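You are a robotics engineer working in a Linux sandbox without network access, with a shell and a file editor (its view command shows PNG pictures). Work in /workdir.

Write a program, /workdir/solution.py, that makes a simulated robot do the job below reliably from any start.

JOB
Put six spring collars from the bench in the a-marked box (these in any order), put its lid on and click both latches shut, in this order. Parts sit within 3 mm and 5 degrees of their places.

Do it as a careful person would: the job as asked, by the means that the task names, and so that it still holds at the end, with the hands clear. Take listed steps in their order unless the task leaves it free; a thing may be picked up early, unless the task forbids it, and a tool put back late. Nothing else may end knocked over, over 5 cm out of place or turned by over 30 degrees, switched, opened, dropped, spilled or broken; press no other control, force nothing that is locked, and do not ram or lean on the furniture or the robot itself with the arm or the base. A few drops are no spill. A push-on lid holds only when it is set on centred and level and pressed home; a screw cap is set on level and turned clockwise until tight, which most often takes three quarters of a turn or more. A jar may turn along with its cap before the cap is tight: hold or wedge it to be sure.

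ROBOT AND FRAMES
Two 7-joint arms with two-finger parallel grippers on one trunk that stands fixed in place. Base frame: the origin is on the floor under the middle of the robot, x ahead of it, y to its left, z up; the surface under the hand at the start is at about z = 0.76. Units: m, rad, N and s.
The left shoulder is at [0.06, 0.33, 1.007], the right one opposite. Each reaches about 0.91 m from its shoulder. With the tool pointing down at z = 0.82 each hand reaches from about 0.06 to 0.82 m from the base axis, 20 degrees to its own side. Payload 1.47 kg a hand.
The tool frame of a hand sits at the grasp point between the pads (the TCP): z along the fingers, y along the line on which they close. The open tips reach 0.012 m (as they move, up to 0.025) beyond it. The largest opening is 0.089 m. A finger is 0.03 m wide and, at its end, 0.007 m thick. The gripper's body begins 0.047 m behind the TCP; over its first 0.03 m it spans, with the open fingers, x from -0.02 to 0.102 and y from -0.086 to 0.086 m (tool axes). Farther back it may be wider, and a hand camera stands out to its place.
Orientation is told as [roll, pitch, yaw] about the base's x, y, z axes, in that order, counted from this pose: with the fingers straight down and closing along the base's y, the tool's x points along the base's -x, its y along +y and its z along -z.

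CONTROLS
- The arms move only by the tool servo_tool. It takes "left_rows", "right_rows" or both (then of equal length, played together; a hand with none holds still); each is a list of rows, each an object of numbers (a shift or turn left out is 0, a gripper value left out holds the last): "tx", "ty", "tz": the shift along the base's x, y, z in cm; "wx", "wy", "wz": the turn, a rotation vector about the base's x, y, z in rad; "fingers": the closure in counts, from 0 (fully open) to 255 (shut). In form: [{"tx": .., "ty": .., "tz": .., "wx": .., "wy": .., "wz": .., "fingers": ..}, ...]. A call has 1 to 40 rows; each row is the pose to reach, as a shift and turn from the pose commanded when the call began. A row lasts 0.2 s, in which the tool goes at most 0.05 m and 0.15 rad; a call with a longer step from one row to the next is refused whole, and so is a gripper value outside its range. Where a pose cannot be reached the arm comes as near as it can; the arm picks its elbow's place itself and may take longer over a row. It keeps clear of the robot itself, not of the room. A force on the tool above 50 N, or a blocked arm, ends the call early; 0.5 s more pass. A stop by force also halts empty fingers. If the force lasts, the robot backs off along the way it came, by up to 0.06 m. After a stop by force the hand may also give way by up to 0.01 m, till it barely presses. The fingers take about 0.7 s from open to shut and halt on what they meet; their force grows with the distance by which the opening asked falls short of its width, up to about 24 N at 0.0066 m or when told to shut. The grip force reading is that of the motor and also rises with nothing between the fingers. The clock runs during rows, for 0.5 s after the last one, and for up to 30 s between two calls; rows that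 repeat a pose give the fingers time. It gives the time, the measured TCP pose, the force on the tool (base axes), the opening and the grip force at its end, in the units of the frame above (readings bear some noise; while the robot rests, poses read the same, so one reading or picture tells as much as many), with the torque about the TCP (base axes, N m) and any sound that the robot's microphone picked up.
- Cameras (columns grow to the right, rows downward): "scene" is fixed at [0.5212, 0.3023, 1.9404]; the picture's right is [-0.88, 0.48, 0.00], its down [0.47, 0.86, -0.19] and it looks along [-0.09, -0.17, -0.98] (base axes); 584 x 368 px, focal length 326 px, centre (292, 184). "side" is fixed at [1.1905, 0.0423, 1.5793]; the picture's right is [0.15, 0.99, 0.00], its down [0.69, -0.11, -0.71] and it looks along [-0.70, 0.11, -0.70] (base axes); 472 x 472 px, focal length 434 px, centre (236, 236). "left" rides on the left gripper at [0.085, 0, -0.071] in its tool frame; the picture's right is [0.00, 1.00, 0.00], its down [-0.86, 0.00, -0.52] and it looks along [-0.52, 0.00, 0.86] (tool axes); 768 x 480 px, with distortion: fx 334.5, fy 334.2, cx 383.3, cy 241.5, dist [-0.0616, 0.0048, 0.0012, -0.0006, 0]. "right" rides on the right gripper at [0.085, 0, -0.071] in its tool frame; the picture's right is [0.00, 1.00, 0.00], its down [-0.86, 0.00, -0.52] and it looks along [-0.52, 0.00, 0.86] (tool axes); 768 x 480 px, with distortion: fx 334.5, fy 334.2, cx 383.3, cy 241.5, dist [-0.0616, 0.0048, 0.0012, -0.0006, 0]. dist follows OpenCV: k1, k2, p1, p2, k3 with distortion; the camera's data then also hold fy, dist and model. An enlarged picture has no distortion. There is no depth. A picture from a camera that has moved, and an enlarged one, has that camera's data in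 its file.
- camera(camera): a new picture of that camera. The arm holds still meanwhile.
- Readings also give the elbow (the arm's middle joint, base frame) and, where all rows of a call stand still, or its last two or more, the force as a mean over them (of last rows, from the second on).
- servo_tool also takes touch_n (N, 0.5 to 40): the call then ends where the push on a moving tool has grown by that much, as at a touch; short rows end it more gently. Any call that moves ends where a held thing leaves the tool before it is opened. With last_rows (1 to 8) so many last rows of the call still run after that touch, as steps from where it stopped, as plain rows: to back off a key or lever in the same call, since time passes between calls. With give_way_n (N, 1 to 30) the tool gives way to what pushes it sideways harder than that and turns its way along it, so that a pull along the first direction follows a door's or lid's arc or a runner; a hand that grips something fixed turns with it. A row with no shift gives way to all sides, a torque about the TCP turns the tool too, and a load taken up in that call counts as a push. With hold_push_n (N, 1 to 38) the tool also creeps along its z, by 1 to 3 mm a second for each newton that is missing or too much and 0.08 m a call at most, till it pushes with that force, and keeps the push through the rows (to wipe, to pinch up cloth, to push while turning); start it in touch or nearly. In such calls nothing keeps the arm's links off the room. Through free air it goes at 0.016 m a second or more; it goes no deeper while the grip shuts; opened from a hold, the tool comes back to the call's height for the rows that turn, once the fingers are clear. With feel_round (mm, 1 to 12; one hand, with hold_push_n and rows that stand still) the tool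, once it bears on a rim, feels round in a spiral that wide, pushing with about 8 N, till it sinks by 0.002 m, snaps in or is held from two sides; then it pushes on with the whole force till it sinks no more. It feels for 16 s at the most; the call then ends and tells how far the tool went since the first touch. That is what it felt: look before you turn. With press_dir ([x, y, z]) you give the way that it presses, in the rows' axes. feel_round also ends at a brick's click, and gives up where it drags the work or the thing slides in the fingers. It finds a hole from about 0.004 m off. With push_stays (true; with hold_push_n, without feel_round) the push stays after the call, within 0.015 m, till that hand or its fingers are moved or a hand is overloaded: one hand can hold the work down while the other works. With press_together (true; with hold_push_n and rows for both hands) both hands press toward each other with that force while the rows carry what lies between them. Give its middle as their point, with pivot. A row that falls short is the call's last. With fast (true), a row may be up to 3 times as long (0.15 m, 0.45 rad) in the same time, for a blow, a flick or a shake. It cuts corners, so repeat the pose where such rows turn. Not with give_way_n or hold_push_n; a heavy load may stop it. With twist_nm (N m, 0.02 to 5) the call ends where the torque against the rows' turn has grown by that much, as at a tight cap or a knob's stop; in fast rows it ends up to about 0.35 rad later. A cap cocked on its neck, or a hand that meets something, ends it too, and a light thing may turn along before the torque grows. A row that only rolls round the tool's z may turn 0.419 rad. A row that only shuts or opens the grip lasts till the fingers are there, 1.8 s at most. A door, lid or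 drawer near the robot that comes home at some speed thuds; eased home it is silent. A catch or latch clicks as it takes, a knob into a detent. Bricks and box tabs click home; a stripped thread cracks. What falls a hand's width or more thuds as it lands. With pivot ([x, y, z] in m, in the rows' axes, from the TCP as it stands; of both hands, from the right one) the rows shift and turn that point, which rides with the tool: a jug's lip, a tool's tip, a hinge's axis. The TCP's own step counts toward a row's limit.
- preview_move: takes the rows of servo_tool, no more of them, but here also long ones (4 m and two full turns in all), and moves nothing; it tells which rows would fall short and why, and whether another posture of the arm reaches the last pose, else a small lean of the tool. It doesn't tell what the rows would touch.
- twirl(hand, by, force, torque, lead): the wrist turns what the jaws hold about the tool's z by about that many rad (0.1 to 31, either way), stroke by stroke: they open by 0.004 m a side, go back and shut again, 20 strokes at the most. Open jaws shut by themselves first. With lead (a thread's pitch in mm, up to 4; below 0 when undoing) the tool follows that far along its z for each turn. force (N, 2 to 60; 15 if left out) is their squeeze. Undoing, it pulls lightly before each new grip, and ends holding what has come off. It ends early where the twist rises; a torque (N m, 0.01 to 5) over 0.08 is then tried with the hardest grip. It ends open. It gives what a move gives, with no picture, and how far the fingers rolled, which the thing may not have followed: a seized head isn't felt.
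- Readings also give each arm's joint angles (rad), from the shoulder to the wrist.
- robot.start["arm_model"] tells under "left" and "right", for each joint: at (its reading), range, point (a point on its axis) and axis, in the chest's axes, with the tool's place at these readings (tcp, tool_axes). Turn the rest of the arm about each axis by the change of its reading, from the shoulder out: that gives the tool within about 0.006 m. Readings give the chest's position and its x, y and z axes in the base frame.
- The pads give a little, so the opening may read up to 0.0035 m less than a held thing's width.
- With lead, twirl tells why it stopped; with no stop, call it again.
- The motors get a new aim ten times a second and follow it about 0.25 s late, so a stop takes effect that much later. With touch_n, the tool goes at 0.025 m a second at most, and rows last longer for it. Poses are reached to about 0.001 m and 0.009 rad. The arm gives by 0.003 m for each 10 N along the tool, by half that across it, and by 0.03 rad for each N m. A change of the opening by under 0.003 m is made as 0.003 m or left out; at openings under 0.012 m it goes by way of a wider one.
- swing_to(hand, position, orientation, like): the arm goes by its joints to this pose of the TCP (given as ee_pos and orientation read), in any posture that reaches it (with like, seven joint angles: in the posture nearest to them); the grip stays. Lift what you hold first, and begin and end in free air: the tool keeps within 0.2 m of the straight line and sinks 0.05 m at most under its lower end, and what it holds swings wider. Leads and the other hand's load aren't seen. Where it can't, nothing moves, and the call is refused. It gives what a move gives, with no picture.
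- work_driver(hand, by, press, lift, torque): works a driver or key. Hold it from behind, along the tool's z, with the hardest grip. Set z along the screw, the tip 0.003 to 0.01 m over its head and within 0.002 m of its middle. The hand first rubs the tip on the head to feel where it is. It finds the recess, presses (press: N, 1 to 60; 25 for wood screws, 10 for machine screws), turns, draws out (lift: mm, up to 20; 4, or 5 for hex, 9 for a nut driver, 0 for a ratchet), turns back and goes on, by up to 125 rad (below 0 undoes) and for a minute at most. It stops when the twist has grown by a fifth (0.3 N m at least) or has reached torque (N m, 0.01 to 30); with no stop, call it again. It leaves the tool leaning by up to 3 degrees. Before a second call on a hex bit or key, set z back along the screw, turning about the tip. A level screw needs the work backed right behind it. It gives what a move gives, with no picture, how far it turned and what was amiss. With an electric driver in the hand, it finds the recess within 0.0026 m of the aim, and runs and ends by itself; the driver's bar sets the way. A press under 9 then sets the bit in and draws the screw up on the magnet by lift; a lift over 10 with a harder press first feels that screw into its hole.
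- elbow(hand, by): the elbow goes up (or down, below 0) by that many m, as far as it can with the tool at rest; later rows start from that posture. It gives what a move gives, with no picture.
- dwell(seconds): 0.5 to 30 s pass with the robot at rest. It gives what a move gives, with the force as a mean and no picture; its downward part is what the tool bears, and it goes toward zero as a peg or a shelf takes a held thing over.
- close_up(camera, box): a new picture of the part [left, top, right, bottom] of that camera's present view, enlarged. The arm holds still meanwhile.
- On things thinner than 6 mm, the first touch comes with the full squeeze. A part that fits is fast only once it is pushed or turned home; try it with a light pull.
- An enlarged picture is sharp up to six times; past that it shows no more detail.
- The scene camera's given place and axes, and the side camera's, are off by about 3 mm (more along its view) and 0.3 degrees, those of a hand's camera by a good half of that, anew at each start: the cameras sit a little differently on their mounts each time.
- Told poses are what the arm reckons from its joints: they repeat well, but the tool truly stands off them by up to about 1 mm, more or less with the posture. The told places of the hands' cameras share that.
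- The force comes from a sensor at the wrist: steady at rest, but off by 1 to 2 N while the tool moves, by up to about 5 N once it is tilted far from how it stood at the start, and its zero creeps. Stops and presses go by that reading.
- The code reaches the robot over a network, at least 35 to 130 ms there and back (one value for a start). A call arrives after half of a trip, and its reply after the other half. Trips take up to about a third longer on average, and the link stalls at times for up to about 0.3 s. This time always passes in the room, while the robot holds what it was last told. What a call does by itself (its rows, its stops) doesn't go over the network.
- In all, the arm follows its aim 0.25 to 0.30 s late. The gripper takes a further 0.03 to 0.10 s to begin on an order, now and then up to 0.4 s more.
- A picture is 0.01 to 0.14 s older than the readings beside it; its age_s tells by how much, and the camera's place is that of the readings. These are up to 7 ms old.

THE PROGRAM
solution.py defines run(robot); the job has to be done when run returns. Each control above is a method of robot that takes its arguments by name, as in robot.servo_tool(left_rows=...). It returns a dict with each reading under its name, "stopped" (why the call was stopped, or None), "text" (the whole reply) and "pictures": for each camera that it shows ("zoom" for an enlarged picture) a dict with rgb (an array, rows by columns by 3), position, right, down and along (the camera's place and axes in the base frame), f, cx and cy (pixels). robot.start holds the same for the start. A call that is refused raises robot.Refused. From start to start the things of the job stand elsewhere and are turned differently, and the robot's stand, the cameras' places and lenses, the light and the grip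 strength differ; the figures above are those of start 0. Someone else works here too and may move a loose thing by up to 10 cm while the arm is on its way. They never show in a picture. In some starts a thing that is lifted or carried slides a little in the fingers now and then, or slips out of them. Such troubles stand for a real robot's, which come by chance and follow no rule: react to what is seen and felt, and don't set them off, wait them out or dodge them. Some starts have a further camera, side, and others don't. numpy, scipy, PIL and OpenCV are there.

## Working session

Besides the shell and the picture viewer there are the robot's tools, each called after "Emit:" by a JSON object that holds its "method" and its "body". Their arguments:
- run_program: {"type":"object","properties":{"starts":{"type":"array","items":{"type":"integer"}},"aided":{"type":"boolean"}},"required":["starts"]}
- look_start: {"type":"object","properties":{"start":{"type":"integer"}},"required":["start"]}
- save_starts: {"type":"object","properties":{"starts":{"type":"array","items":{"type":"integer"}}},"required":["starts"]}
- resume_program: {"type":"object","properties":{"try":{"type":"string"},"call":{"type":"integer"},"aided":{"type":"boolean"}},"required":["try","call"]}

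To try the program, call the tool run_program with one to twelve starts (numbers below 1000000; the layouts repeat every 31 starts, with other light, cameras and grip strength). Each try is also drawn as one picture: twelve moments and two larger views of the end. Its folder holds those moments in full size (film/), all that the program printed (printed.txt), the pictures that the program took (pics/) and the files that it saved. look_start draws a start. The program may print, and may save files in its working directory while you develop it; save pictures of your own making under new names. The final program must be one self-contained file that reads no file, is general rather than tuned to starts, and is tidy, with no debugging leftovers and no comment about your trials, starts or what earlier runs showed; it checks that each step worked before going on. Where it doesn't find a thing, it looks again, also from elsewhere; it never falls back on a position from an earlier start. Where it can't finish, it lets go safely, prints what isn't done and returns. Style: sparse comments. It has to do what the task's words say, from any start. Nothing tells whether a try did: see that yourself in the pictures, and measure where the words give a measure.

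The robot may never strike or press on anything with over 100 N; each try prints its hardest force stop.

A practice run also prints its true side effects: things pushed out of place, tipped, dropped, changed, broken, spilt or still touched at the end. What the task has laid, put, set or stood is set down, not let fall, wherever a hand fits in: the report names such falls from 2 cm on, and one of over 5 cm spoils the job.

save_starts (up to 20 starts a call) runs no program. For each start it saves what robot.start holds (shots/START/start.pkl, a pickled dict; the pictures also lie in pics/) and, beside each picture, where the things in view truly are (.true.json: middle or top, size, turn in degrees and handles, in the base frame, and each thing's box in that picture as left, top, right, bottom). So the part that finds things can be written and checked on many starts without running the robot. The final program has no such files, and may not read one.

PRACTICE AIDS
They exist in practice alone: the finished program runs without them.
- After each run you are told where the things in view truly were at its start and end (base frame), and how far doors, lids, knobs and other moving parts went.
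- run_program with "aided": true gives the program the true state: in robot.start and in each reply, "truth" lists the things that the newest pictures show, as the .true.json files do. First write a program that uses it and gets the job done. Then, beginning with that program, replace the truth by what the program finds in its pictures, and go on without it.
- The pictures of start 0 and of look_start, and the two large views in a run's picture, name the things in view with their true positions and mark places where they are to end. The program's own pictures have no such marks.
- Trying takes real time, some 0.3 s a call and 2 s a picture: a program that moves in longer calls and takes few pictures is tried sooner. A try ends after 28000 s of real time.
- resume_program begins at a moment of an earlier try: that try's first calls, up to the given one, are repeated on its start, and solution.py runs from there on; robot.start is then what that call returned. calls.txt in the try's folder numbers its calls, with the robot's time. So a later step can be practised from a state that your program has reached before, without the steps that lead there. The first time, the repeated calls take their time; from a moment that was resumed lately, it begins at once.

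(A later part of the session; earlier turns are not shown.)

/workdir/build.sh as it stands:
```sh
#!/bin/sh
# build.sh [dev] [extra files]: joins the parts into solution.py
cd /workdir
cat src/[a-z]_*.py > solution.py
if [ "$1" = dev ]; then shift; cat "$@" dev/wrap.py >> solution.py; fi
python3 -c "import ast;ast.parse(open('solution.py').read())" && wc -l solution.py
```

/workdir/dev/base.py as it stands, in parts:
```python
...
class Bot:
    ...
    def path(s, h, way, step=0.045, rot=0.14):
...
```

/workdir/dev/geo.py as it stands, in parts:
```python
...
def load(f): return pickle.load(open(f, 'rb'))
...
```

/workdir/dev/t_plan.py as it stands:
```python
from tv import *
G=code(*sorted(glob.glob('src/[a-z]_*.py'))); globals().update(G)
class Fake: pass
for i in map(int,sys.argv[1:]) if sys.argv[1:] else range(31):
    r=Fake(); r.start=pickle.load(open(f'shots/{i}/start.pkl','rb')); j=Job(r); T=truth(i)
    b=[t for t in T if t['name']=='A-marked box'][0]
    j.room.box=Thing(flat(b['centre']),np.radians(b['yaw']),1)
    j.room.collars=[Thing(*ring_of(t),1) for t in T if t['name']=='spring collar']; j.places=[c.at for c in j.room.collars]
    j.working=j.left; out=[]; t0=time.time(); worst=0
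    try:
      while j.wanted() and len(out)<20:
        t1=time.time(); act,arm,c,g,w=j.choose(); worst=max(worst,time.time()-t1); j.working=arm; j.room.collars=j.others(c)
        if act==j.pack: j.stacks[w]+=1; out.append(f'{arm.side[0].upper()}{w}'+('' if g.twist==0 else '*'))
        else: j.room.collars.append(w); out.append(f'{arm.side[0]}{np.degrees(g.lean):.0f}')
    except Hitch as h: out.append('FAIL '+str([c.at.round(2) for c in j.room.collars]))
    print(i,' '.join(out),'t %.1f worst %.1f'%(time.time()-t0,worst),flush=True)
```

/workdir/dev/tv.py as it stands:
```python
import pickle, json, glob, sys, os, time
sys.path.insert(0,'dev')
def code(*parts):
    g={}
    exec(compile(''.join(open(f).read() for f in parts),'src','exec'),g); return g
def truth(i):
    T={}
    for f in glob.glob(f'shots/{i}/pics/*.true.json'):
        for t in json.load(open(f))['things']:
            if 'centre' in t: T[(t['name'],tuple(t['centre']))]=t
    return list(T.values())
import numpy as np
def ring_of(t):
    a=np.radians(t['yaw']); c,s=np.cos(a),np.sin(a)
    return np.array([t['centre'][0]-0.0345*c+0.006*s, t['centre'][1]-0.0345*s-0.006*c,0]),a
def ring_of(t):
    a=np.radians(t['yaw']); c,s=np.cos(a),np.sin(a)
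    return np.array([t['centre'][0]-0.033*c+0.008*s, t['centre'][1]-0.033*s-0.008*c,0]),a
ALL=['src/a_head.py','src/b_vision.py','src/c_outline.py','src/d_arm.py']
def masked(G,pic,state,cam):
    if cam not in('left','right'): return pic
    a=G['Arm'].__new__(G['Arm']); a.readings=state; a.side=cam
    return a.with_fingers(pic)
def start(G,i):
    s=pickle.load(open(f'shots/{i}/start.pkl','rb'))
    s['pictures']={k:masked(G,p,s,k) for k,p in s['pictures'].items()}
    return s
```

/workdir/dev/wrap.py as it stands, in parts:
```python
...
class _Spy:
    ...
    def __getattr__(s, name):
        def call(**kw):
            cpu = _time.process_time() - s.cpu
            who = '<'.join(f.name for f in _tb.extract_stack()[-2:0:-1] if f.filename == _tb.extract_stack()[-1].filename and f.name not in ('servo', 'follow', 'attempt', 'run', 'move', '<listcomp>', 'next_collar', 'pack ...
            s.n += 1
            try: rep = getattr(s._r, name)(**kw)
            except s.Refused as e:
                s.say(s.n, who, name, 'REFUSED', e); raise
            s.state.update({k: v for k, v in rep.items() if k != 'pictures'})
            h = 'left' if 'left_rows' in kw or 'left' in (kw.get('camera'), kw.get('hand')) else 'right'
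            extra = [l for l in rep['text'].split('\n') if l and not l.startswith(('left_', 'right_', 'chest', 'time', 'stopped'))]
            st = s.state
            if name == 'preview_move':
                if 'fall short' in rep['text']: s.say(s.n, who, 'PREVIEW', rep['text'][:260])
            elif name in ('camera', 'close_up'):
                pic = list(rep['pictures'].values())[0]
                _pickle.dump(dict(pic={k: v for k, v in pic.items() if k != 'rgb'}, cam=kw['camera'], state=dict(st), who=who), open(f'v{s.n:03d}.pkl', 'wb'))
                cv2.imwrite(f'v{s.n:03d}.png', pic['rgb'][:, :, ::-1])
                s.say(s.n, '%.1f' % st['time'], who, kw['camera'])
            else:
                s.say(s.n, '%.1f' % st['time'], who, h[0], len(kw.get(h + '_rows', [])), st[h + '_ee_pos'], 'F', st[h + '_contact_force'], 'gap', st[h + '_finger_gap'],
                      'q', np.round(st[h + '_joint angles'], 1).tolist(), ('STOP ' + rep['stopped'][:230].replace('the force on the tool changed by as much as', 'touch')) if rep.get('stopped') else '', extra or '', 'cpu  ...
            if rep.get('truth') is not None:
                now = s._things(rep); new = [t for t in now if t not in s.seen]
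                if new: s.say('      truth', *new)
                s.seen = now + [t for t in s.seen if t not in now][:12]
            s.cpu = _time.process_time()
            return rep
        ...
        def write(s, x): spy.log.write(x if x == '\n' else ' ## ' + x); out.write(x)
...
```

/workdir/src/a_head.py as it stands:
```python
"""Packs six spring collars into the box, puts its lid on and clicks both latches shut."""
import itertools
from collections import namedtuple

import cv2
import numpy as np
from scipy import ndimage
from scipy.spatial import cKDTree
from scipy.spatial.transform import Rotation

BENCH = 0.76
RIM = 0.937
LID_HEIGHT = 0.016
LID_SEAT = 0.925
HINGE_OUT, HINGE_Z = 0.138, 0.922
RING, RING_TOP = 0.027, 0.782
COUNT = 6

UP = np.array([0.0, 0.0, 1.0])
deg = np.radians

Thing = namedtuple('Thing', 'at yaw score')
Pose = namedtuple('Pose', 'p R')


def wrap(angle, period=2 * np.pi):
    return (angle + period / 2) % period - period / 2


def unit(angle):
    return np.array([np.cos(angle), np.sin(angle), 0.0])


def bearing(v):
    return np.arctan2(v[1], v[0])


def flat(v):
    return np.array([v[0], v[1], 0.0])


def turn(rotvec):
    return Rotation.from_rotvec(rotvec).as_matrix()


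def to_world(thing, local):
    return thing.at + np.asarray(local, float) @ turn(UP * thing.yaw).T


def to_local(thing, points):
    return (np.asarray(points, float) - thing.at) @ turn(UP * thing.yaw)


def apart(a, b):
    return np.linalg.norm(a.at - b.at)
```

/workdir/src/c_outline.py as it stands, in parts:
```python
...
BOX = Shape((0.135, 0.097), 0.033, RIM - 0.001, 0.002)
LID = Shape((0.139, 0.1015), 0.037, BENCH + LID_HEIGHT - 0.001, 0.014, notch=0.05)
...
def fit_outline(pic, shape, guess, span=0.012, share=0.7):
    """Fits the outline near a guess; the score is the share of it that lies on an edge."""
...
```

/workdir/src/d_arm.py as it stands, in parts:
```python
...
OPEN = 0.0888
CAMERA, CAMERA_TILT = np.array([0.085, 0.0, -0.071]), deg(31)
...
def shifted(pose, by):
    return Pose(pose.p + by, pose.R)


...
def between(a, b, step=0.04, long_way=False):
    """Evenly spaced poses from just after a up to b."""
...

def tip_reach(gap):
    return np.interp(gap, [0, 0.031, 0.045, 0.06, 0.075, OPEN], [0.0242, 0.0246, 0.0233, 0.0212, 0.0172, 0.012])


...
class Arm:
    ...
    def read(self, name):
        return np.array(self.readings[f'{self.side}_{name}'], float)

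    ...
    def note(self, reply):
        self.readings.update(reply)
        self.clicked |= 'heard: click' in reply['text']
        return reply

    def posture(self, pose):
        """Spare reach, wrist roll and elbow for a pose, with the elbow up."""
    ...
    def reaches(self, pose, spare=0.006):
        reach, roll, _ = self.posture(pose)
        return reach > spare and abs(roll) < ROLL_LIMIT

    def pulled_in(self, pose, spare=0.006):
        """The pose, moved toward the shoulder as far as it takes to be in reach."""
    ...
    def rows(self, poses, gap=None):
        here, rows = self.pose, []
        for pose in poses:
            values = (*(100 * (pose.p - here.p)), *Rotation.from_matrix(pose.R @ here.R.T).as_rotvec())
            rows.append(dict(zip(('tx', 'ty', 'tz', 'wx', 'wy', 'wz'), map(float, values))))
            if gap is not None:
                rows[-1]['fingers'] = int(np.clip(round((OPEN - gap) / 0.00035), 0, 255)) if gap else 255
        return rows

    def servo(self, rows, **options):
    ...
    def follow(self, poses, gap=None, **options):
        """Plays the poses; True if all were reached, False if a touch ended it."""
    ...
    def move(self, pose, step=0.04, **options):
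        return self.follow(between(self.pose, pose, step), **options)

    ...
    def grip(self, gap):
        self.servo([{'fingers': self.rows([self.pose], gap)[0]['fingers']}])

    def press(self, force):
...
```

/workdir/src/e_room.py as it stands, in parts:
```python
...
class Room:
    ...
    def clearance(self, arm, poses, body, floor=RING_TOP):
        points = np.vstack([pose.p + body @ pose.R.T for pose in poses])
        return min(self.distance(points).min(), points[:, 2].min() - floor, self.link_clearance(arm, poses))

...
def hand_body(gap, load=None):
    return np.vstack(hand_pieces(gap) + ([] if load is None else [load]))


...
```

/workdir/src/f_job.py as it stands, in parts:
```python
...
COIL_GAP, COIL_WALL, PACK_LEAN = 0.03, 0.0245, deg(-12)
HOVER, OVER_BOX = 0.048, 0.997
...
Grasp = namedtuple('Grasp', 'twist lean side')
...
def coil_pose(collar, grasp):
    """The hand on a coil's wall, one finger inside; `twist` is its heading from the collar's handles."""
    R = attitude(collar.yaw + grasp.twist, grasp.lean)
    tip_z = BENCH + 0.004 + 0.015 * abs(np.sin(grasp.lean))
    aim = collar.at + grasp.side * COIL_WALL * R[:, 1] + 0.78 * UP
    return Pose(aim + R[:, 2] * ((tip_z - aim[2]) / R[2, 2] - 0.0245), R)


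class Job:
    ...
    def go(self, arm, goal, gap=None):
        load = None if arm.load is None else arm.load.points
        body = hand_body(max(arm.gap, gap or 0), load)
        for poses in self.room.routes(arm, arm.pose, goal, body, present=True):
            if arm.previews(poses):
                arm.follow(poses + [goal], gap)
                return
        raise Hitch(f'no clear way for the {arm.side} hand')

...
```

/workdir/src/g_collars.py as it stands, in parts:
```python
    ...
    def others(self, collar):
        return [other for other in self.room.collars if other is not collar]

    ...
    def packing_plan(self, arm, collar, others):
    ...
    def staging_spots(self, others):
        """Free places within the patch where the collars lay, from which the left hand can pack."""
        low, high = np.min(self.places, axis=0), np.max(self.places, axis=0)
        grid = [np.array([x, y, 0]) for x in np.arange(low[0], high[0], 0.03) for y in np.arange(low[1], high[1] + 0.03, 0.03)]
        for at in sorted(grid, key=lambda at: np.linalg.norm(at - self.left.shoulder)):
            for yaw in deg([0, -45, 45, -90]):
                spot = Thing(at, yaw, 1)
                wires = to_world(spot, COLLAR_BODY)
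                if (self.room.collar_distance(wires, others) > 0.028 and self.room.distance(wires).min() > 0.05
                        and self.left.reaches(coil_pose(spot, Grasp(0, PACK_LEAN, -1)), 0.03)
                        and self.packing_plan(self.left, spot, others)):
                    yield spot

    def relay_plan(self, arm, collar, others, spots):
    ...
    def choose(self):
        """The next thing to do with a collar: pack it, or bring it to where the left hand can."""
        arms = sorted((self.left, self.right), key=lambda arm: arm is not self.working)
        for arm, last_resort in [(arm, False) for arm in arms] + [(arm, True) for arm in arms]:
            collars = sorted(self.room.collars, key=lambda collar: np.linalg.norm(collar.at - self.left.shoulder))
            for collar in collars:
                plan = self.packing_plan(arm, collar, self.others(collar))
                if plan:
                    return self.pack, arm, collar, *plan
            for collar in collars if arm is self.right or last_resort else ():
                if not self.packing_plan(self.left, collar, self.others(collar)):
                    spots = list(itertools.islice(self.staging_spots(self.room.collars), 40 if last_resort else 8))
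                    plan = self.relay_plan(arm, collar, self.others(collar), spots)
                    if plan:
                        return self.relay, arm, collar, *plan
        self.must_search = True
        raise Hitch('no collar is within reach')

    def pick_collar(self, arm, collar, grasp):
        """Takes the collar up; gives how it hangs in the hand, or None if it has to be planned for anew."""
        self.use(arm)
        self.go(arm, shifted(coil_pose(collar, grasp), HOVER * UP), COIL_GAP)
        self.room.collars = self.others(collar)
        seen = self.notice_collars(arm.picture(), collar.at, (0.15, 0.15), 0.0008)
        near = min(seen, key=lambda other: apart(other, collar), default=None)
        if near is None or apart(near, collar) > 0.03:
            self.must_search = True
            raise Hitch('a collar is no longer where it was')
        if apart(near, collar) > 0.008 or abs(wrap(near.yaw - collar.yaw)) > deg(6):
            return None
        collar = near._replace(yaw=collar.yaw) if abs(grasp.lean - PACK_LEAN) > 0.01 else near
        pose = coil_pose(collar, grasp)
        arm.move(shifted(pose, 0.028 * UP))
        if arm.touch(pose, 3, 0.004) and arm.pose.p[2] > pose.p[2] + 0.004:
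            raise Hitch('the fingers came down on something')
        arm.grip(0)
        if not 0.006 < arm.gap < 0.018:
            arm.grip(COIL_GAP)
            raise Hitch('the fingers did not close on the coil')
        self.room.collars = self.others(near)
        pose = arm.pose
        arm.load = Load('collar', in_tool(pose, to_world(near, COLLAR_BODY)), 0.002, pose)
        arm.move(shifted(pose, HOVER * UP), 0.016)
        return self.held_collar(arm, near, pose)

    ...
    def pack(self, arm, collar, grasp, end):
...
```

View /tmp/m1.png

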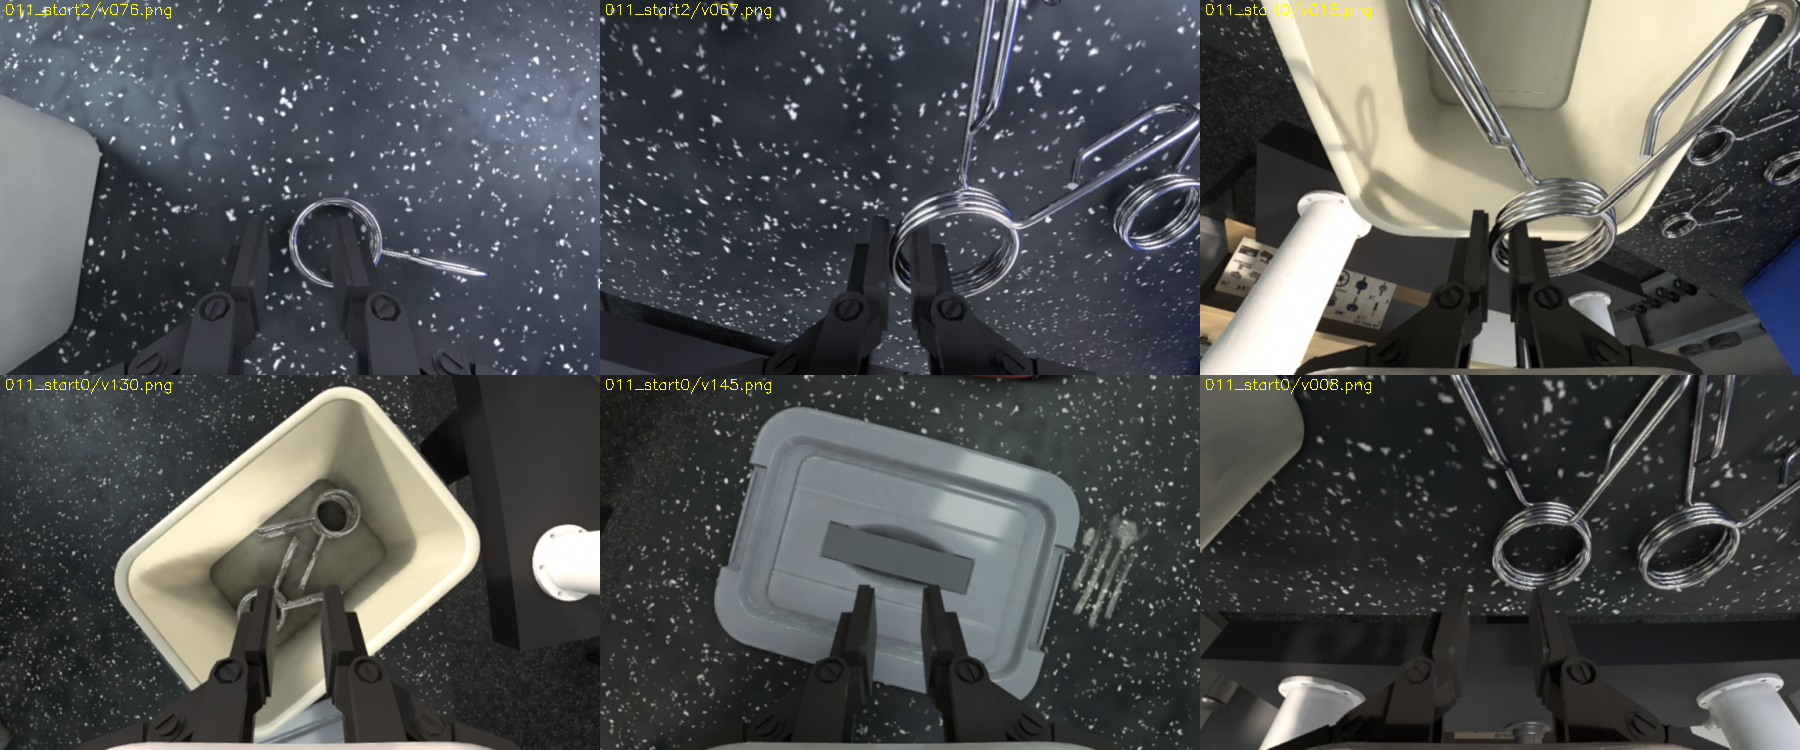

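```bash
cd /workdir && cat > ed.py <<'E'
def sub(f,*pairs):
    s=open(f).read()
    for a,b in zip(pairs[::2],pairs[1::2]):
        assert s.count(a)==1,(f,s.count(a),a)
        s=s.replace(a,b)
    open(f,'w').write(s)
E
python3 - <<'E'
from ed import sub
sub('src/d_arm.py',
"""        here, rows = self.pose, []
        for pose in poses:
            values = (*(100 * (pose.p - here.p)), *Rotation.from_matrix(pose.R @ here.R.T).as_rotvec())
            rows.append(dict(zip(('tx', 'ty', 'tz', 'wx', 'wy', 'wz'), map(float, values))))
            if gap is not None:
                rows[-1]['fingers'] = int(np.clip(round((OPEN - gap) / 0.00035), 0, 255)) if gap else 255
        return rows
""","""        here, rows, last = self.pose, [], np.zeros(3)
        for pose in poses:
            spin = Rotation.from_matrix(pose.R @ here.R.T).as_rotvec()
            other_way = spin * (1 - 2 * np.pi / max(np.linalg.norm(spin), 1e-9))
            last = min(spin, other_way, key=lambda v: np.linalg.norm(v - last))
            row = dict(zip(('tx', 'ty', 'tz', 'wx', 'wy', 'wz'), map(float, (*(100 * (pose.p - here.p)), *last))))
            rows.append(row if gap is None else {**row, 'fingers': closure(gap)})
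        return rows
""",
"""[{'fingers': self.rows([self.pose], gap)[0]['fingers']}])
""","""[{'fingers': closure(gap)}])

    def raise_elbow(self):
        sag = self.posture(self.pose)[2][2] - self.read('elbow')[2]
        if sag > 0.03:
            self.note(self.robot.elbow(hand=self.side, by=float(sag)))
""",
"""def tip_reach(gap):""","""def closure(gap):
    return int(np.clip(round((OPEN - gap) / 0.00035), 0, 255)) if gap else 255


def tip_reach(gap):""")
sub('src/f_job.py',
"""        body = hand_body(max(arm.gap, gap or 0), load)
""","""        body = hand_body(max(arm.gap, gap or 0), load)
        arm.raise_elbow()
""")
sub('src/g_collars.py',
'''"""Free places within the patch where the collars lay, from which the left hand can pack."""''','''"""Free places within the patch where the collars lay, from which a hand can pack."""''',
"""                        and self.left.reaches(coil_pose(spot, Grasp(0, PACK_LEAN, -1)), 0.03)
                        and self.packing_plan(self.left, spot, others)):
""","""                        and any(arm.reaches(coil_pose(spot, Grasp(0, PACK_LEAN, -1)), 0.03)
                                and self.packing_plan(arm, spot, others) for arm in (self.left, self.right))):
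""",
'''        """The next thing to do with a collar: pack it, or bring it to where the left hand can."""
        arms = sorted((self.left, self.right), key=lambda arm: arm is not self.working)
        for arm, last_resort in [(arm, False) for arm in arms] + [(arm, True) for arm in arms]:
            collars = sorted(self.room.collars, key=lambda collar: np.linalg.norm(collar.at - self.left.shoulder))
            for collar in collars:
                plan = self.packing_plan(arm, collar, self.others(collar))
                if plan:
                    return self.pack, arm, collar, *plan
            for collar in collars if arm is self.right or last_resort else ():
                if not self.packing_plan(self.left, collar, self.others(collar)):
                    spots = list(itertools.islice(self.staging_spots(self.room.collars), 40 if last_resort else 8))
                    plan = self.relay_plan(arm, collar, self.others(collar), spots)
                    if plan:
                        return self.relay, arm, collar, *plan
''','''        """The next thing to do with a collar: pack it, or bring it to where it can be packed."""
        arms = sorted((self.left, self.right), key=lambda arm: arm is not self.working)
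        collars = sorted(self.room.collars, key=lambda collar: np.linalg.norm(collar.at - self.left.shoulder))
        for arm, last_resort in [(arm, False) for arm in arms] + [(arm, True) for arm in arms]:
            for collar in collars:
                plan = self.packing_plan(arm, collar, self.others(collar))
                if plan:
                    return self.pack, arm, collar, *plan
            if arm is self.right or last_resort:
                spots = list(itertools.islice(self.staging_spots(collars), 60 if last_resort else 8))
                for collar in collars:
                    if not self.packing_plan(self.left, collar, self.others(collar)):
                        plan = self.relay_plan(arm, collar, self.others(collar), spots)
                        if plan:
                            return self.relay, arm, collar, *plan
''',
"""        self.go(arm, shifted(coil_pose(collar, grasp), HOVER * UP), COIL_GAP)
""","""        self.go(arm, self.peek_pose(arm, collar, grasp), COIL_GAP)
""",
"""        collar = near._replace(yaw=collar.yaw) if abs(grasp.lean - PACK_LEAN) > 0.01 else near
        pose = coil_pose(collar, grasp)
        arm.move(shifted(pose, 0.028 * UP))
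""","""        pose = coil_pose(near, grasp)
        arm.follow(between(arm.pose, arm.pulled_in(shifted(pose, 0.04 * UP), 0.002)) + [shifted(pose, 0.028 * UP)] * 2)
""",
"""    def pick_collar(self""","""    def peek_pose(self, arm, collar, grasp):
        \"\"\"Near the grasp, but with the whole collar in view ahead of the fingers.\"\"\"
        hover = shifted(coil_pose(collar, grasp), HOVER * UP)
        if grasp.lean == PACK_LEAN:
            return hover
        eye, slant = hover.p + hover.R @ CAMERA + 0.02 * UP, grasp.lean - CAMERA_TILT + deg(12)
        sighted = flat(eye) + unit(collar.yaw + grasp.twist) * np.tan(slant) * (eye[2] - RING_TOP)
        peek = arm.pulled_in(shifted(hover, to_world(collar, [0.03, 0, 0.02]) - sighted))
        return peek if self.room.clearance(arm, [peek], hand_body(COIL_GAP)) > 0.015 else hover

    def pick_collar(self""")
sub('dev/wrap.py',"'time', 'stopped'))","'time', 'stopped', 'left joints', 'right joints'))",
"np.round(st[h + '_joint angles'], 1).tolist(), ('STOP ' + rep['stopped'][:230].replace('the force on the tool changed by as much as', 'touch'))","' '.join('%.1f' % q for q in st[h + '_joint angles']), 'ez %.2f' % st[h + '_elbow'][2], ('TOUCH' if 'changed by as much as was asked' in rep['stopped'] else 'STOP ' + rep['stopped'][:300])",
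"new = [t for t in now if t not in s.seen]","new = [t for t in now if not any(t[0] == u[0] and np.allclose(t[1:4], u[1:4], atol=0.0015) and np.allclose(t[4:], u[4:], atol=1.5) for u in s.seen)]",
"s.seen = now + [t for t in s.seen if t not in now][:12]","s.seen = (new + s.seen)[:40] if not any(t[0] != 'C' for t in new) else new + [u for u in s.seen if u[0] == 'C' or u[0] not in [t[0] for t in new]]")
E
./build.sh dev; python3 dev/t_plan.py 13 2 17 20 28
```

```text
1133 solution.py
13 R0 R1 R0 r0 R1 r15 R0 r0 R1 t 2.4 worst 0.7
2 L0 L1 L0 r0 r33 r0 L1 L0 L1 t 2.6 worst 0.7
17 L0 L1 r0 r0 r0 L0* L1 L0 r0 L1* t 4.1 worst 0.8
20 L0* L1 R1* R1* r0 r0 L0 L0 t 3.0 worst 1.0
28 L0 L1* r0 r0 r0 L0 L1 L0* r0 L1 t 3.6 worst 0.7
```

Emit:
{"method": "run_program", "body": {"starts": [2,13,5,1], "aided": true}}

```text
start 2: the program ran to its end; ended at 365 s after 211 calls; force stops 0; side effects: none; picture: runs/012_start2/film.png
truly, at the start (base frame, m): spring collar middle [0.523, -0.066, 0.771], turned -5.0 degrees; A-marked box top [0.697, 0.3, 0.763], turned -74.0 degrees; spring collar middle [0.52, 0.041, 0.771], turned -3.0 degrees; spring collar middle [0.808, -0.006, 0.771], turned -102.0 degrees; spring collar middle [0.67, -0.05, 0.771], turned 0.0 degrees; spring collar middle [0.72, -0.199, 0.771], turned -7.0 degrees; spring collar middle [0.526, -0.19, 0.771], turned 13.0 degrees; A-marked box middle [0.697, 0.3, 0.848], turned -74.0 degrees; A-marked box lid middle [0.584, 0.609, 0.768], turned -2.0 degrees; collar grip middle [0.502, -0.079, 0.775], turned to -0.0 degrees (shut 0.0, open 40.0); collar grip middle [0.5, 0.028, 0.775], turned to -0.0 degrees (shut 0.0, open 40.0); collar grip middle [0.65, -0.064, 0.775], turned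 to -0.0 degrees (shut 0.0, open 40.0); collar grip middle [0.51, -0.208, 0.775], turned to -0.0 degrees (shut 0.0, open 40.0); grey latch tongue middle [0.74, 0.156, 0.904], turned to 0.0 degrees (shut 0.0, open 20.0); A-marked box rear latch middle [0.737, 0.166, 0.911], turned to 165.0 degrees (shut 0.0, open 165.0); collar grip middle [0.699, -0.211, 0.775], turned to -0.0 degrees (shut 0.0, open 40.0)
truly, at the end (base frame, m): spring collar middle [0.678, 0.338, 0.774], turned -73.0 degrees; spring collar middle [0.718, 0.267, 0.774], turned 109.0 degrees; spring collar middle [0.678, 0.334, 0.795], turned -71.0 degrees; spring collar middle [0.719, 0.267, 0.795], turned 107.0 degrees; spring collar middle [0.676, 0.338, 0.816], turned -72.0 degrees; spring collar middle [0.719, 0.267, 0.816], turned 108.0 degrees; A-marked box middle [0.697, 0.3, 0.848], turned -74.0 degrees; A-marked box lid middle [0.584, 0.609, 0.768], turned -2.0 degrees; A-marked box lid handle middle [0.584, 0.609, 0.771], slid to -0.0 (shut 0.0, open 0.022); grey strap end middle [0.625, 0.608, 0.771], turned to -0.0 degrees (shut 0.0, open 33.0); grey strap end middle [0.544, 0.611, 0.771], turned to -0.0 degrees (shut 0.0, open 33.0); grey latch tongue middle [0.655, 0.445, 0.904], turned to 0.0 degrees (shut 0.0, open 20.0); A-marked box front latch middle [0.657, 0.435, 0.911], turned to 165.0 degrees (shut 0.0, open 165.0); red gym shorts middle [0.552, 0.866, 0.79], its own corners (two of the hem, then the upper outer ends) [[0.508, 0.754, 0.785], [0.481, 0.868, 0.761], [0.628, 0.902, 0.762], [0.528, 0.732, 0.767]], the middle of its top edge [0.675, 0.832, 0.776], 19% lying open; collar grip middle [0.657, 0.353, 0.819], turned to -0.0 degrees (shut 0.0, open 40.0); collar grip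 middle [0.659, 0.353, 0.778], turned to -0.0 degrees (shut 0.0, open 40.0)
truly, parts that move: collar grip turns from 0 (shut) to 40 (open) degrees: -0 at the start, -0 to -0 on the way, -0 at the end; collar grip turns from 0 (shut) to 40 (open) degrees: -0 at the start, -0 to -0 on the way, -0 at the end; collar grip turns from 0 (shut) to 40 (open) degrees: -0 at the start, -0 to -0 on the way, -0 at the end; collar grip turns from 0 (shut) to 40 (open) degrees: -0 at the start, -0 to -0 on the way, -0 at the end; grey latch tongue turns from 0 (shut) to 20 (open) degrees: 0 at the start, 0 to 0 on the way, 0 at the end; A-marked box rear latch turns from 0 (shut) to 165 (open) degrees: 165 at the start, 165 to 165 on the way, 165 at the end; collar grip turns from 0 (shut) to 40 (open) degrees: -0 at the start, -0 to 0.1 on the way, 0.1 at the end; A-marked box front latch turns from 0 (shut) to 165 (open) degrees: 165 at the start, 165 to 165 on the way, 165 at the end
the lid is no longer where it was; trying again
the lid is no longer where it was; trying again
the lid is no longer where it was; trying again
Not done

start 13: the program ran to its end; ended at 362 s after 214 calls; force stops 0; side effects: none; picture: runs/012_start13/film.png
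truly, at the start (base frame, m): spring collar middle [0.504, -0.368, 0.771], turned 4.0 degrees; A-marked box top [0.595, 0.048, 0.763], turned -87.0 degrees; spring collar middle [0.781, -0.395, 0.771], turned 1.0 degrees; spring collar middle [0.653, -0.269, 0.771], turned -3.0 degrees; spring collar middle [0.823, -0.15, 0.771], turned -62.0 degrees; spring collar middle [0.49, -0.256, 0.771], turned -6.0 degrees; spring collar middle [0.532, -0.159, 0.771], turned 0.0 degrees; A-marked box middle [0.595, 0.048, 0.848], turned -87.0 degrees; A-marked box lid middle [0.592, 0.36, 0.768], turned 2.0 degrees; A-marked box front latch middle [0.587, 0.188, 0.911], turned to 165.0 degrees (shut 0.0, open 165.0); grey latch tongue middle [0.587, 0.198, 0.904], turned to 0.0 degrees (shut 0.0, open 20.0); A-marked box rear latch middle [0.603, -0.093, 0.911], turned to 165.0 degrees (shut 0.0, open 165.0); grey latch tongue middle [0.603, -0.102, 0.904], turned to 0.0 degrees (shut 0.0, open 20.0); collar grip middle [0.469, -0.268, 0.775], turned to -0.0 degrees (shut 0.0, open 40.0); collar grip middle [0.512, -0.173, 0.775], turned to -0.0 degrees (shut 0.0, open 40.0)
truly, at the end (base frame, m): spring collar middle [0.582, 0.089, 0.774], turned -87.0 degrees; A-marked box top [0.595, 0.048, 0.763], turned -87.0 degrees; spring collar middle [0.604, 0.014, 0.774], turned 94.0 degrees; spring collar middle [0.582, 0.084, 0.795], turned -88.0 degrees; spring collar middle [0.605, 0.01, 0.795], turned 93.0 degrees; spring collar middle [0.577, 0.095, 0.815], turned -84.0 degrees; spring collar middle [0.604, 0.009, 0.816], turned 96.0 degrees; A-marked box middle [0.595, 0.048, 0.848], turned -87.0 degrees; A-marked box lid middle [0.592, 0.36, 0.768], turned 2.0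 degrees; A-marked box lid handle middle [0.592, 0.36, 0.771], slid to -0.0 (shut 0.0, open 0.022); grey strap end middle [0.551, 0.359, 0.771], turned to -0.0 degrees (shut 0.0, open 33.0); grey strap end middle [0.632, 0.362, 0.771], turned to -0.0 degrees (shut 0.0, open 33.0); grey latch tongue middle [0.587, 0.198, 0.904], turned to 0.0 degrees (shut 0.0, open 20.0); A-marked box front latch middle [0.587, 0.188, 0.911], turned to 165.0 degrees (shut 0.0, open 165.0); collar grip middle [0.561, 0.112, 0.819], turned to -0.0 degrees (shut 0.0, open 40.0); collar grip middle [0.567, 0.108, 0.778], turned to -0.0 degrees (shut 0.0, open 40.0)
truly, parts that move: A-marked box front latch turns from 0 (shut) to 165 (open) degrees: 165 at the start, 165 to 165 on the way, 165 at the end; grey latch tongue turns from 0 (shut) to 20 (open) degrees: 0 at the start, 0 to 0 on the way, 0 at the end; A-marked box rear latch turns from 0 (shut) to 165 (open) degrees: 165 at the start, 165 to 165 on the way, 165 at the end; grey latch tongue turns from 0 (shut) to 20 (open) degrees: 0 at the start, 0 to 0 on the way, 0 at the end; collar grip turns from 0 (shut) to 40 (open) degrees: -0 at the start, -0 to -0 on the way, -0 at the end; collar grip turns from 0 (shut) to 40 (open) degrees: -0 at the start, -0 to -0 on the way, -0 at the end; collar grip turns from 0 (shut) to 40 (open) degrees: -0 at the start, -0 to -0 on the way, -0 at the end; A-marked box lid handle slides from 0 (shut) to 22 (open) mm: -0 at the start, -0 to -0 on the way, -0 at the end
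the fingers came down on something; trying again
the lid is no longer where it was; trying again
the lid is no longer where it was; trying again
the lid is no longer where it was; trying again
Not done

start 5: the program ran to its end; ended at 381 s after 228 calls; force stops 0; side effects: none; picture: runs/012_start5/film.png
truly, at the start (base frame, m): spring collar middle [0.858, -0.044, 0.771], turned -69.0 degrees; A-marked box top [0.7, 0.24, 0.763], turned 109.0 degrees; spring collar middle [0.545, -0.227, 0.771], turned 14.0 degrees; spring collar middle [0.761, -0.227, 0.771], turned -15.0 degrees; spring collar middle [0.558, -0.106, 0.771], turned -13.0 degrees; spring collar middle [0.572, -0.004, 0.771], turned 4.0 degrees; spring collar middle [0.715, -0.111, 0.771], turned -4.0 degrees; A-marked box middle [0.7, 0.24, 0.848], turned 109.0 degrees; A-marked box lid middle [0.657, 0.565, 0.768], turned 4.0 degrees; A-marked box rear latch middle [0.655, 0.373, 0.911], turned to 165.0 degrees (shut 0.0, open 165.0); collar grip middle [0.536, -0.115, 0.775], turned to -0.0 degrees (shut 0.0, open 40.0); grey latch tongue middle [0.652, 0.382, 0.904], turned to 0.0 degrees (shut 0.0, open 20.0); collar grip middle [0.53, -0.245, 0.775], turned to -0.0 degrees (shut 0.0, open 40.0); collar grip middle [0.554, -0.02, 0.775], turned to -0.0 degrees (shut 0.0, open 40.0); A-marked box front latch middle [0.745, 0.107, 0.911], turned to 165.0 degrees (shut 0.0, open 165.0); grey latch tongue middle [0.748, 0.097, 0.904], turned to 0.0 degrees (shut 0.0, open 20.0)
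truly, at the end (base frame, m): spring collar middle [0.676, 0.277, 0.774], turned -71.0 degrees; A-marked box top [0.7, 0.24, 0.763], turned 109.0 degrees; spring collar middle [0.725, 0.203, 0.774], turned 113.0 degrees; spring collar middle [0.674, 0.28, 0.795], turned -71.0 degrees; spring collar middle [0.721, 0.206, 0.795], turned 109.0 degrees; spring collar middle [0.676, 0.278, 0.816], turned -68.0 degrees; spring collar middle [0.723, 0.204, 0.816], turned 110.0 degrees; A-marked box middle [0.7, 0.24, 0.848], turned 109.0 degrees; A-marked box lid middle [0.657, 0.565, 0.768], turned 4.0 degrees; A-marked box lid handle middle [0.657, 0.565, 0.771], slid to -0.0 (shut 0.0, open 0.022); grey strap end middle [0.698, 0.568, 0.771], turned to -0.0 degrees (shut 0.0, open 33.0); grey strap end middle [0.617, 0.563, 0.771], turned to -0.0 degrees (shut 0.0, open 33.0); grey latch tongue middle [0.652, 0.382, 0.904], turned to 0.0 degrees (shut 0.0, open 20.0); A-marked box rear latch middle [0.655, 0.373, 0.911], turned to 165.0 degrees (shut 0.0, open 165.0); red gym shorts middle [0.602, 0.816, 0.79], its own corners (two of the hem, then the upper outer ends) [[0.558, 0.704, 0.785], [0.531, 0.818, 0.761], [0.678, 0.852, 0.762], [0.578, 0.682, 0.767]], the middle of its top edge [0.725, 0.782, 0.776], 19% lying open; collar grip middle [0.654, 0.294, 0.799], turned to -0.0 degrees (shut 0.0, open 40.0)
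truly, parts that move: A-marked box rear latch turns from 0 (shut) to 165 (open) degrees: 165 at the start, 165 to 165 on the way, 165 at the end; collar grip turns from 0 (shut) to 40 (open) degrees: -0 at the start, -0 to -0 on the way, -0 at the end; grey latch tongue turns from 0 (shut) to 20 (open) degrees: 0 at the start, 0 to 0 on the way, 0 at the end; collar grip turns from 0 (shut) to 40 (open) degrees: -0 at the start, -0 to -0 on the way, -0 at the end; collar grip turns from 0 (shut) to 40 (open) degrees: -0 at the start, -0 to -0 on the way, -0 at the end; A-marked box front latch turns from 0 (shut) to 165 (open) degrees: 165 at the start, 165 to 165 on the way, 165 at the end; grey latch tongue turns from 0 (shut) to 20 (open) degrees: 0 at the start, 0 to 0 on the way, 0 at the end; grey strap end turns from 0 (shut) to 33 (open) degrees: -0 at the start, -0 to -0 on the way, -0 at the end
the lid is no longer where it was; trying again
the lid is no longer where it was; trying again
the lid is no longer where it was; trying again
Not done

start 1: the program ran to its end; ended at 300 s after 166 calls; force stops 0; side effects: none; picture: runs/012_start1/film.png
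truly, at the start (base frame, m): spring collar middle [0.671, -0.371, 0.771], turned -9.0 degrees; A-marked box top [0.594, 0.086, 0.763], turned -30.0 degrees; spring collar middle [0.469, -0.267, 0.771], turned -8.0 degrees; spring collar middle [0.618, -0.26, 0.771], turned -1.0 degrees; spring collar middle [0.753, -0.169, 0.771], turned -87.0 degrees; spring collar middle [0.451, -0.158, 0.771], turned 6.0 degrees; spring collar middle [0.489, -0.397, 0.771], turned -24.0 degrees; A-marked box middle [0.594, 0.086, 0.848], turned -30.0 degrees; A-marked box lid middle [0.573, 0.411, 0.768], turned 4.0 degrees; A-marked box front latch middle [0.473, 0.156, 0.911], turned to 165.0 degrees (shut 0.0, open 165.0); grey latch tongue middle [0.464, 0.161, 0.904], turned to 0.0 degrees (shut 0.0, open 20.0); collar grip middle [0.433, -0.173, 0.775], turned to -0.0 degrees (shut 0.0, open 40.0); collar grip middle [0.448, -0.278, 0.775], turned to -0.0 degrees (shut 0.0, open 40.0); collar grip middle [0.466, -0.402, 0.775], turned to -0.0 degrees (shut 0.0, open 40.0); collar grip middle [0.598, -0.273, 0.775], turned to -0.0 degrees (shut 0.0, open 40.0); collar grip middle [0.65, -0.382, 0.775], turned to -0.0 degrees (shut 0.0, open 40.0)
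truly, at the end (base frame, m): spring collar middle [0.561, 0.097, 0.774], turned -30.0 degrees; A-marked box top [0.594, 0.086, 0.763], turned -30.0 degrees; spring collar middle [0.638, 0.075, 0.774], turned 150.0 degrees; spring collar middle [0.553, 0.099, 0.795], turned -29.0 degrees; spring collar middle [0.556, 0.1, 0.815], turned -29.0 degrees; spring collar middle [0.637, 0.074, 0.795], turned 151.0 degrees; spring collar middle [0.636, 0.076, 0.816], turned 149.0 degrees; A-marked box middle [0.594, 0.086, 0.848], turned -30.0 degrees; A-marked box lid middle [0.573, 0.411, 0.768], turned 4.0 degrees; A-marked box lid handle middle [0.573, 0.411, 0.771], slid to -0.0 (shut 0.0, open 0.022); grey strap end middle [0.613, 0.414, 0.771], turned to -0.0 degrees (shut 0.0, open 33.0); grey strap end middle [0.533, 0.408, 0.771], turned to -0.0 degrees (shut 0.0, open 33.0); red gym shorts middle [0.502, 0.666, 0.79], its own corners (two of the hem, then the upper outer ends) [[0.458, 0.553, 0.785], [0.431, 0.668, 0.761], [0.578, 0.702, 0.762], [0.478, 0.532, 0.767]], the middle of its top edge [0.625, 0.631, 0.776], 19% lying open; grey latch tongue middle [0.464, 0.161, 0.904], turned to 0.0 degrees (shut 0.0, open 20.0); A-marked box front latch middle [0.473, 0.156, 0.911], turned to 165.0 degrees (shut 0.0, open 165.0); collar grip middle [0.532, 0.097, 0.819], turned to -0.0 degrees (shut 0.0, open 40.0)
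truly, parts that move: A-marked box front latch turns from 0 (shut) to 165 (open) degrees: 165 at the start, 165 to 165 on the way, 165 at the end; grey latch tongue turns from 0 (shut) to 20 (open) degrees: 0 at the start, 0 to 0 on the way, 0 at the end; collar grip turns from 0 (shut) to 40 (open) degrees: -0 at the start, -0 to -0 on the way, -0 at the end; collar grip turns from 0 (shut) to 40 (open) degrees: -0 at the start, -0 to -0 on the way, -0 at the end; collar grip turns from 0 (shut) to 40 (open) degrees: -0 at the start, -0 to -0 on the way, -0 at the end; collar grip turns from 0 (shut) to 40 (open) degrees: -0 at the start, -0 to -0 on the way, -0 at the end; collar grip turns from 0 (shut) to 40 (open) degrees: -0 at the start, -0 to -0 on the way, -0 at the end; grey latch tongue turns from 0 (shut) to 20 (open) degrees: 0 at the start, 0 to 0 on the way, 0 at the end
the lid is no longer where it was; trying again
the lid is no longer where it was; trying again
the lid is no longer where it was; trying again
Not done
```

```bash
cd /workdir && grep -n -B7 -A6 "came down" runs/012_start13/log.txt | cut -c1-200; grep -c elbow runs/012_*/log.txt; grep PREVIEW runs/012_*/log.txt | cut -c1-260 | head; grep -m3 -A1 raise_elbow runs/012_start2/log.txt | cut -c1-300
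cat >> dev/tv.py <<'E'
def shot(G,f):
    import cv2
    d=pickle.load(open(f,'rb')); pic=dict(d['pic']); pic['rgb']=cv2.imread(f[:-3]+'png')[:,:,::-1].copy()
    return masked(G,pic,d['state'],d['cam']),d
def src(): return code(*sorted(glob.glob('src/[a-z]_*.py')))
E
python3 - <<'E'
import sys; sys.path.insert(0,'dev')
from tv import *
G=src(); globals().update(G)
np.set_printoptions(precision=1,suppress=True)
for i in (2,13,5,1):
    T=truth(i); n=0
    for f in sorted(glob.glob(f'runs/012_start{i}/v*.pkl')):
        who=pickle.load(open(f,'rb'))['who']
        if 'put_lid_on' not in who: continue
        n+=1
        if n>5: break
        pic,d=shot(G,f); isbox='measure_box' in who
        t=[t for t in T if t['name']==('A-marked box' if isbox else 'A-marked box lid')][0]
        g=Thing(flat(t['centre']),np.radians(t['yaw']),1); fit=fit_outline(pic,BOX if isbox else LID,g,share=.3)
        print(f[5:],who[8:30],(fit.at-g.at)[:2]*1e3,round(np.degrees(wrap(fit.yaw-g.yaw,np.pi)),2),round(fit.score,2))
E
```

```text
95-84 158.0 grip<release_collar<pack r 1 [0.5896, -0.0191, 0.8152] F [0.1, 0.2, -0.4] gap 0.0228 q 0.4 0.8 0.3 1.4 -0.4 1.2 -0.8 ez 1.18   
96-85 159.2 release_collar<pack r 3 [0.5894, -0.0195, 0.8451] F [-0.5, -0.1, -0.9] gap 0.0228 q 0.4 0.7 0.3 1.4 -0.4 1.2 -0.8 ez 1.19   
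97-86 162.0 rise<release_collar<pack r 11 [0.5894, -0.0186, 0.9969] F [-0.1, 0.3, -0.6] gap 0.0228 q 0.4 0.7 0.3 1.0 -0.3 1.6 -0.9 ez 1.21   
98-88 167.2 go<pick_collar<relay r 19 [0.7651, -0.1631, 0.8599] F [-0.3, 0.1, 0.2] gap 0.03 q 0.2 0.8 0.1 1.2 -0.1 0.8 -0.0 ez 1.17   
99-89 167.2 picture<pick_collar<relay right
100-90 168.8 pick_collar<relay r 4 [0.8028, -0.1462, 0.8191] F [0.2, 0.4, 0.9] gap 0.03 q 0.2 1.1 0.1 0.9 -0.1 0.9 -0.0 ez 1.10   
101-91 170.4 touch<pick_collar<relay r 7 [0.8024, -0.1461, 0.8086] F [-1.0, -0.1, 1.4] gap 0.03 q 0.2 1.1 0.1 0.9 -0.1 0.9 -0.0 ez 1.10 TOUCH  
102: ## the fingers came down on something; trying again
103-92 171.6 rise<let_go r 3 [0.8026, -0.1462, 0.8455] F [0.1, 0.3, 0.5] gap 0.03 q 0.2 1.0 0.1 0.9 -0.1 1.0 -0.0 ez 1.11   
104-93 171.6 fixed_pictures<search_collars scene
105-94 171.6 fixed_pictures<search_collars side
106-96 175.7 go<look_down<search_collars r 12 [0.515, -0.1909, 1.0646] F [0.0, 0.4, 1.9] gap 0.03 q 0.2 -0.4 0.1 2.4 0.1 0.6 -0.0 ez 1.30   
107-97 175.7 picture<look_down<search_collars right
108-99 179.8 go<pick_collar<relay r 11 [0.7692, -0.1748, 0.8596] F [0.0, 0.1, 0.8] gap 0.03 q 0.1 0.8 0.1 1.2 0.0 0.9 -0.4 ez 1.17   
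runs/012_start1/log.txt:2
runs/012_start13/log.txt:3
runs/012_start2/log.txt:2
runs/012_start5/log.txt:3
42 82.8 raise_elbow<go<pick_collar<pack l 0 [0.7114, 0.2314, 0.9972] F [-0.4, 0.2, -0.3] gap 0.022 q 0.4 0.6 -0.5 1.1 0.5 1.4 1.9 ez 1.21   
44 88.0 go<pick_collar<pack l 22 [0.4956, -0.1855, 0.8388] F [-0.2, -0.2, 0.0] gap 0.0301 q 0.8 1.0 -0.0 0.9 0.2 1.4 1.0 ez 1.12   
--
89 162.8 raise_elbow<go<pick_collar<relay r 0 [0.4633, -0.0349, 0.8443] F [0.2, 0.0, -0.6] gap 0.0192 q -0.4 0.2 0.9 2.4 0.8 0.4 -1.6 ez 1.28   
91 166.1 go<pick_collar<relay r 12 [0.6838, -0.2137, 0.8567] F [0.2, -0.2, 0.3] gap 0.0304 q 0.1 0.7 0.1 1.4 -0.1 1.1 0.0 ez 1.20   
012_start2/v161.pkl look_down<measure<meas [-0.4 -1.4] 0.43 0.94
012_start2/v165.pkl look_down<measure<meas [1.  3.2] 0.39 0.97
012_start2/v168.pkl look_down<measure<put_ [0.  2.6] -0.25 0.93
012_start2/v172.pkl look_down<measure<put_ [ 0.8 -1.3] -0.23 0.93
012_start2/v175.pkl pick_lid<put_lid_on [0. 1.] -0.31 0.0
012_start13/v162.pkl look_down<measure<meas [-2.6  2.7] 0.36 0.88
012_start13/v166.pkl look_down<measure<meas [-0.2 -0.9] 0.28 0.89
012_start13/v170.pkl look_down<measure<put_ [0.  1.3] 0.33 0.99
012_start13/v174.pkl look_down<measure<put_ [-3.4  0.7] 0.4 0.9
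012_start13/v177.pkl pick_lid<put_lid_on [ 0.  -0.6] 0.3 0.0
012_start5/v177.pkl look_down<measure<meas [0.4 0.8] -0.2 0.88
012_start5/v181.pkl look_down<measure<meas [-0.3  1.9] -0.28 0.94
012_start5/v184.pkl look_down<measure<put_ [-0.9  1.1] -0.15 0.99
012_start5/v188.pkl look_down<measure<put_ [-0.1  1.4] -0.11 0.99
012_start5/v192.pkl pick_lid<put_lid_on [-0.1  1.1] -0.22 0.0
012_start1/v116.pkl look_down<measure<meas [1.3 1. ] -0.28 1.0
012_start1/v120.pkl look_down<measure<meas [-1.4 -0.5] -0.21 1.0
012_start1/v123.pkl look_down<measure<put_ [-1.  -1.3] 0.24 1.0
012_start1/v127.pkl look_down<measure<put_ [0.2 1.6] 0.21 1.0
012_start1/v130.pkl pick_lid<put_lid_on [-0.   0.6] 0.17 -0.0
```

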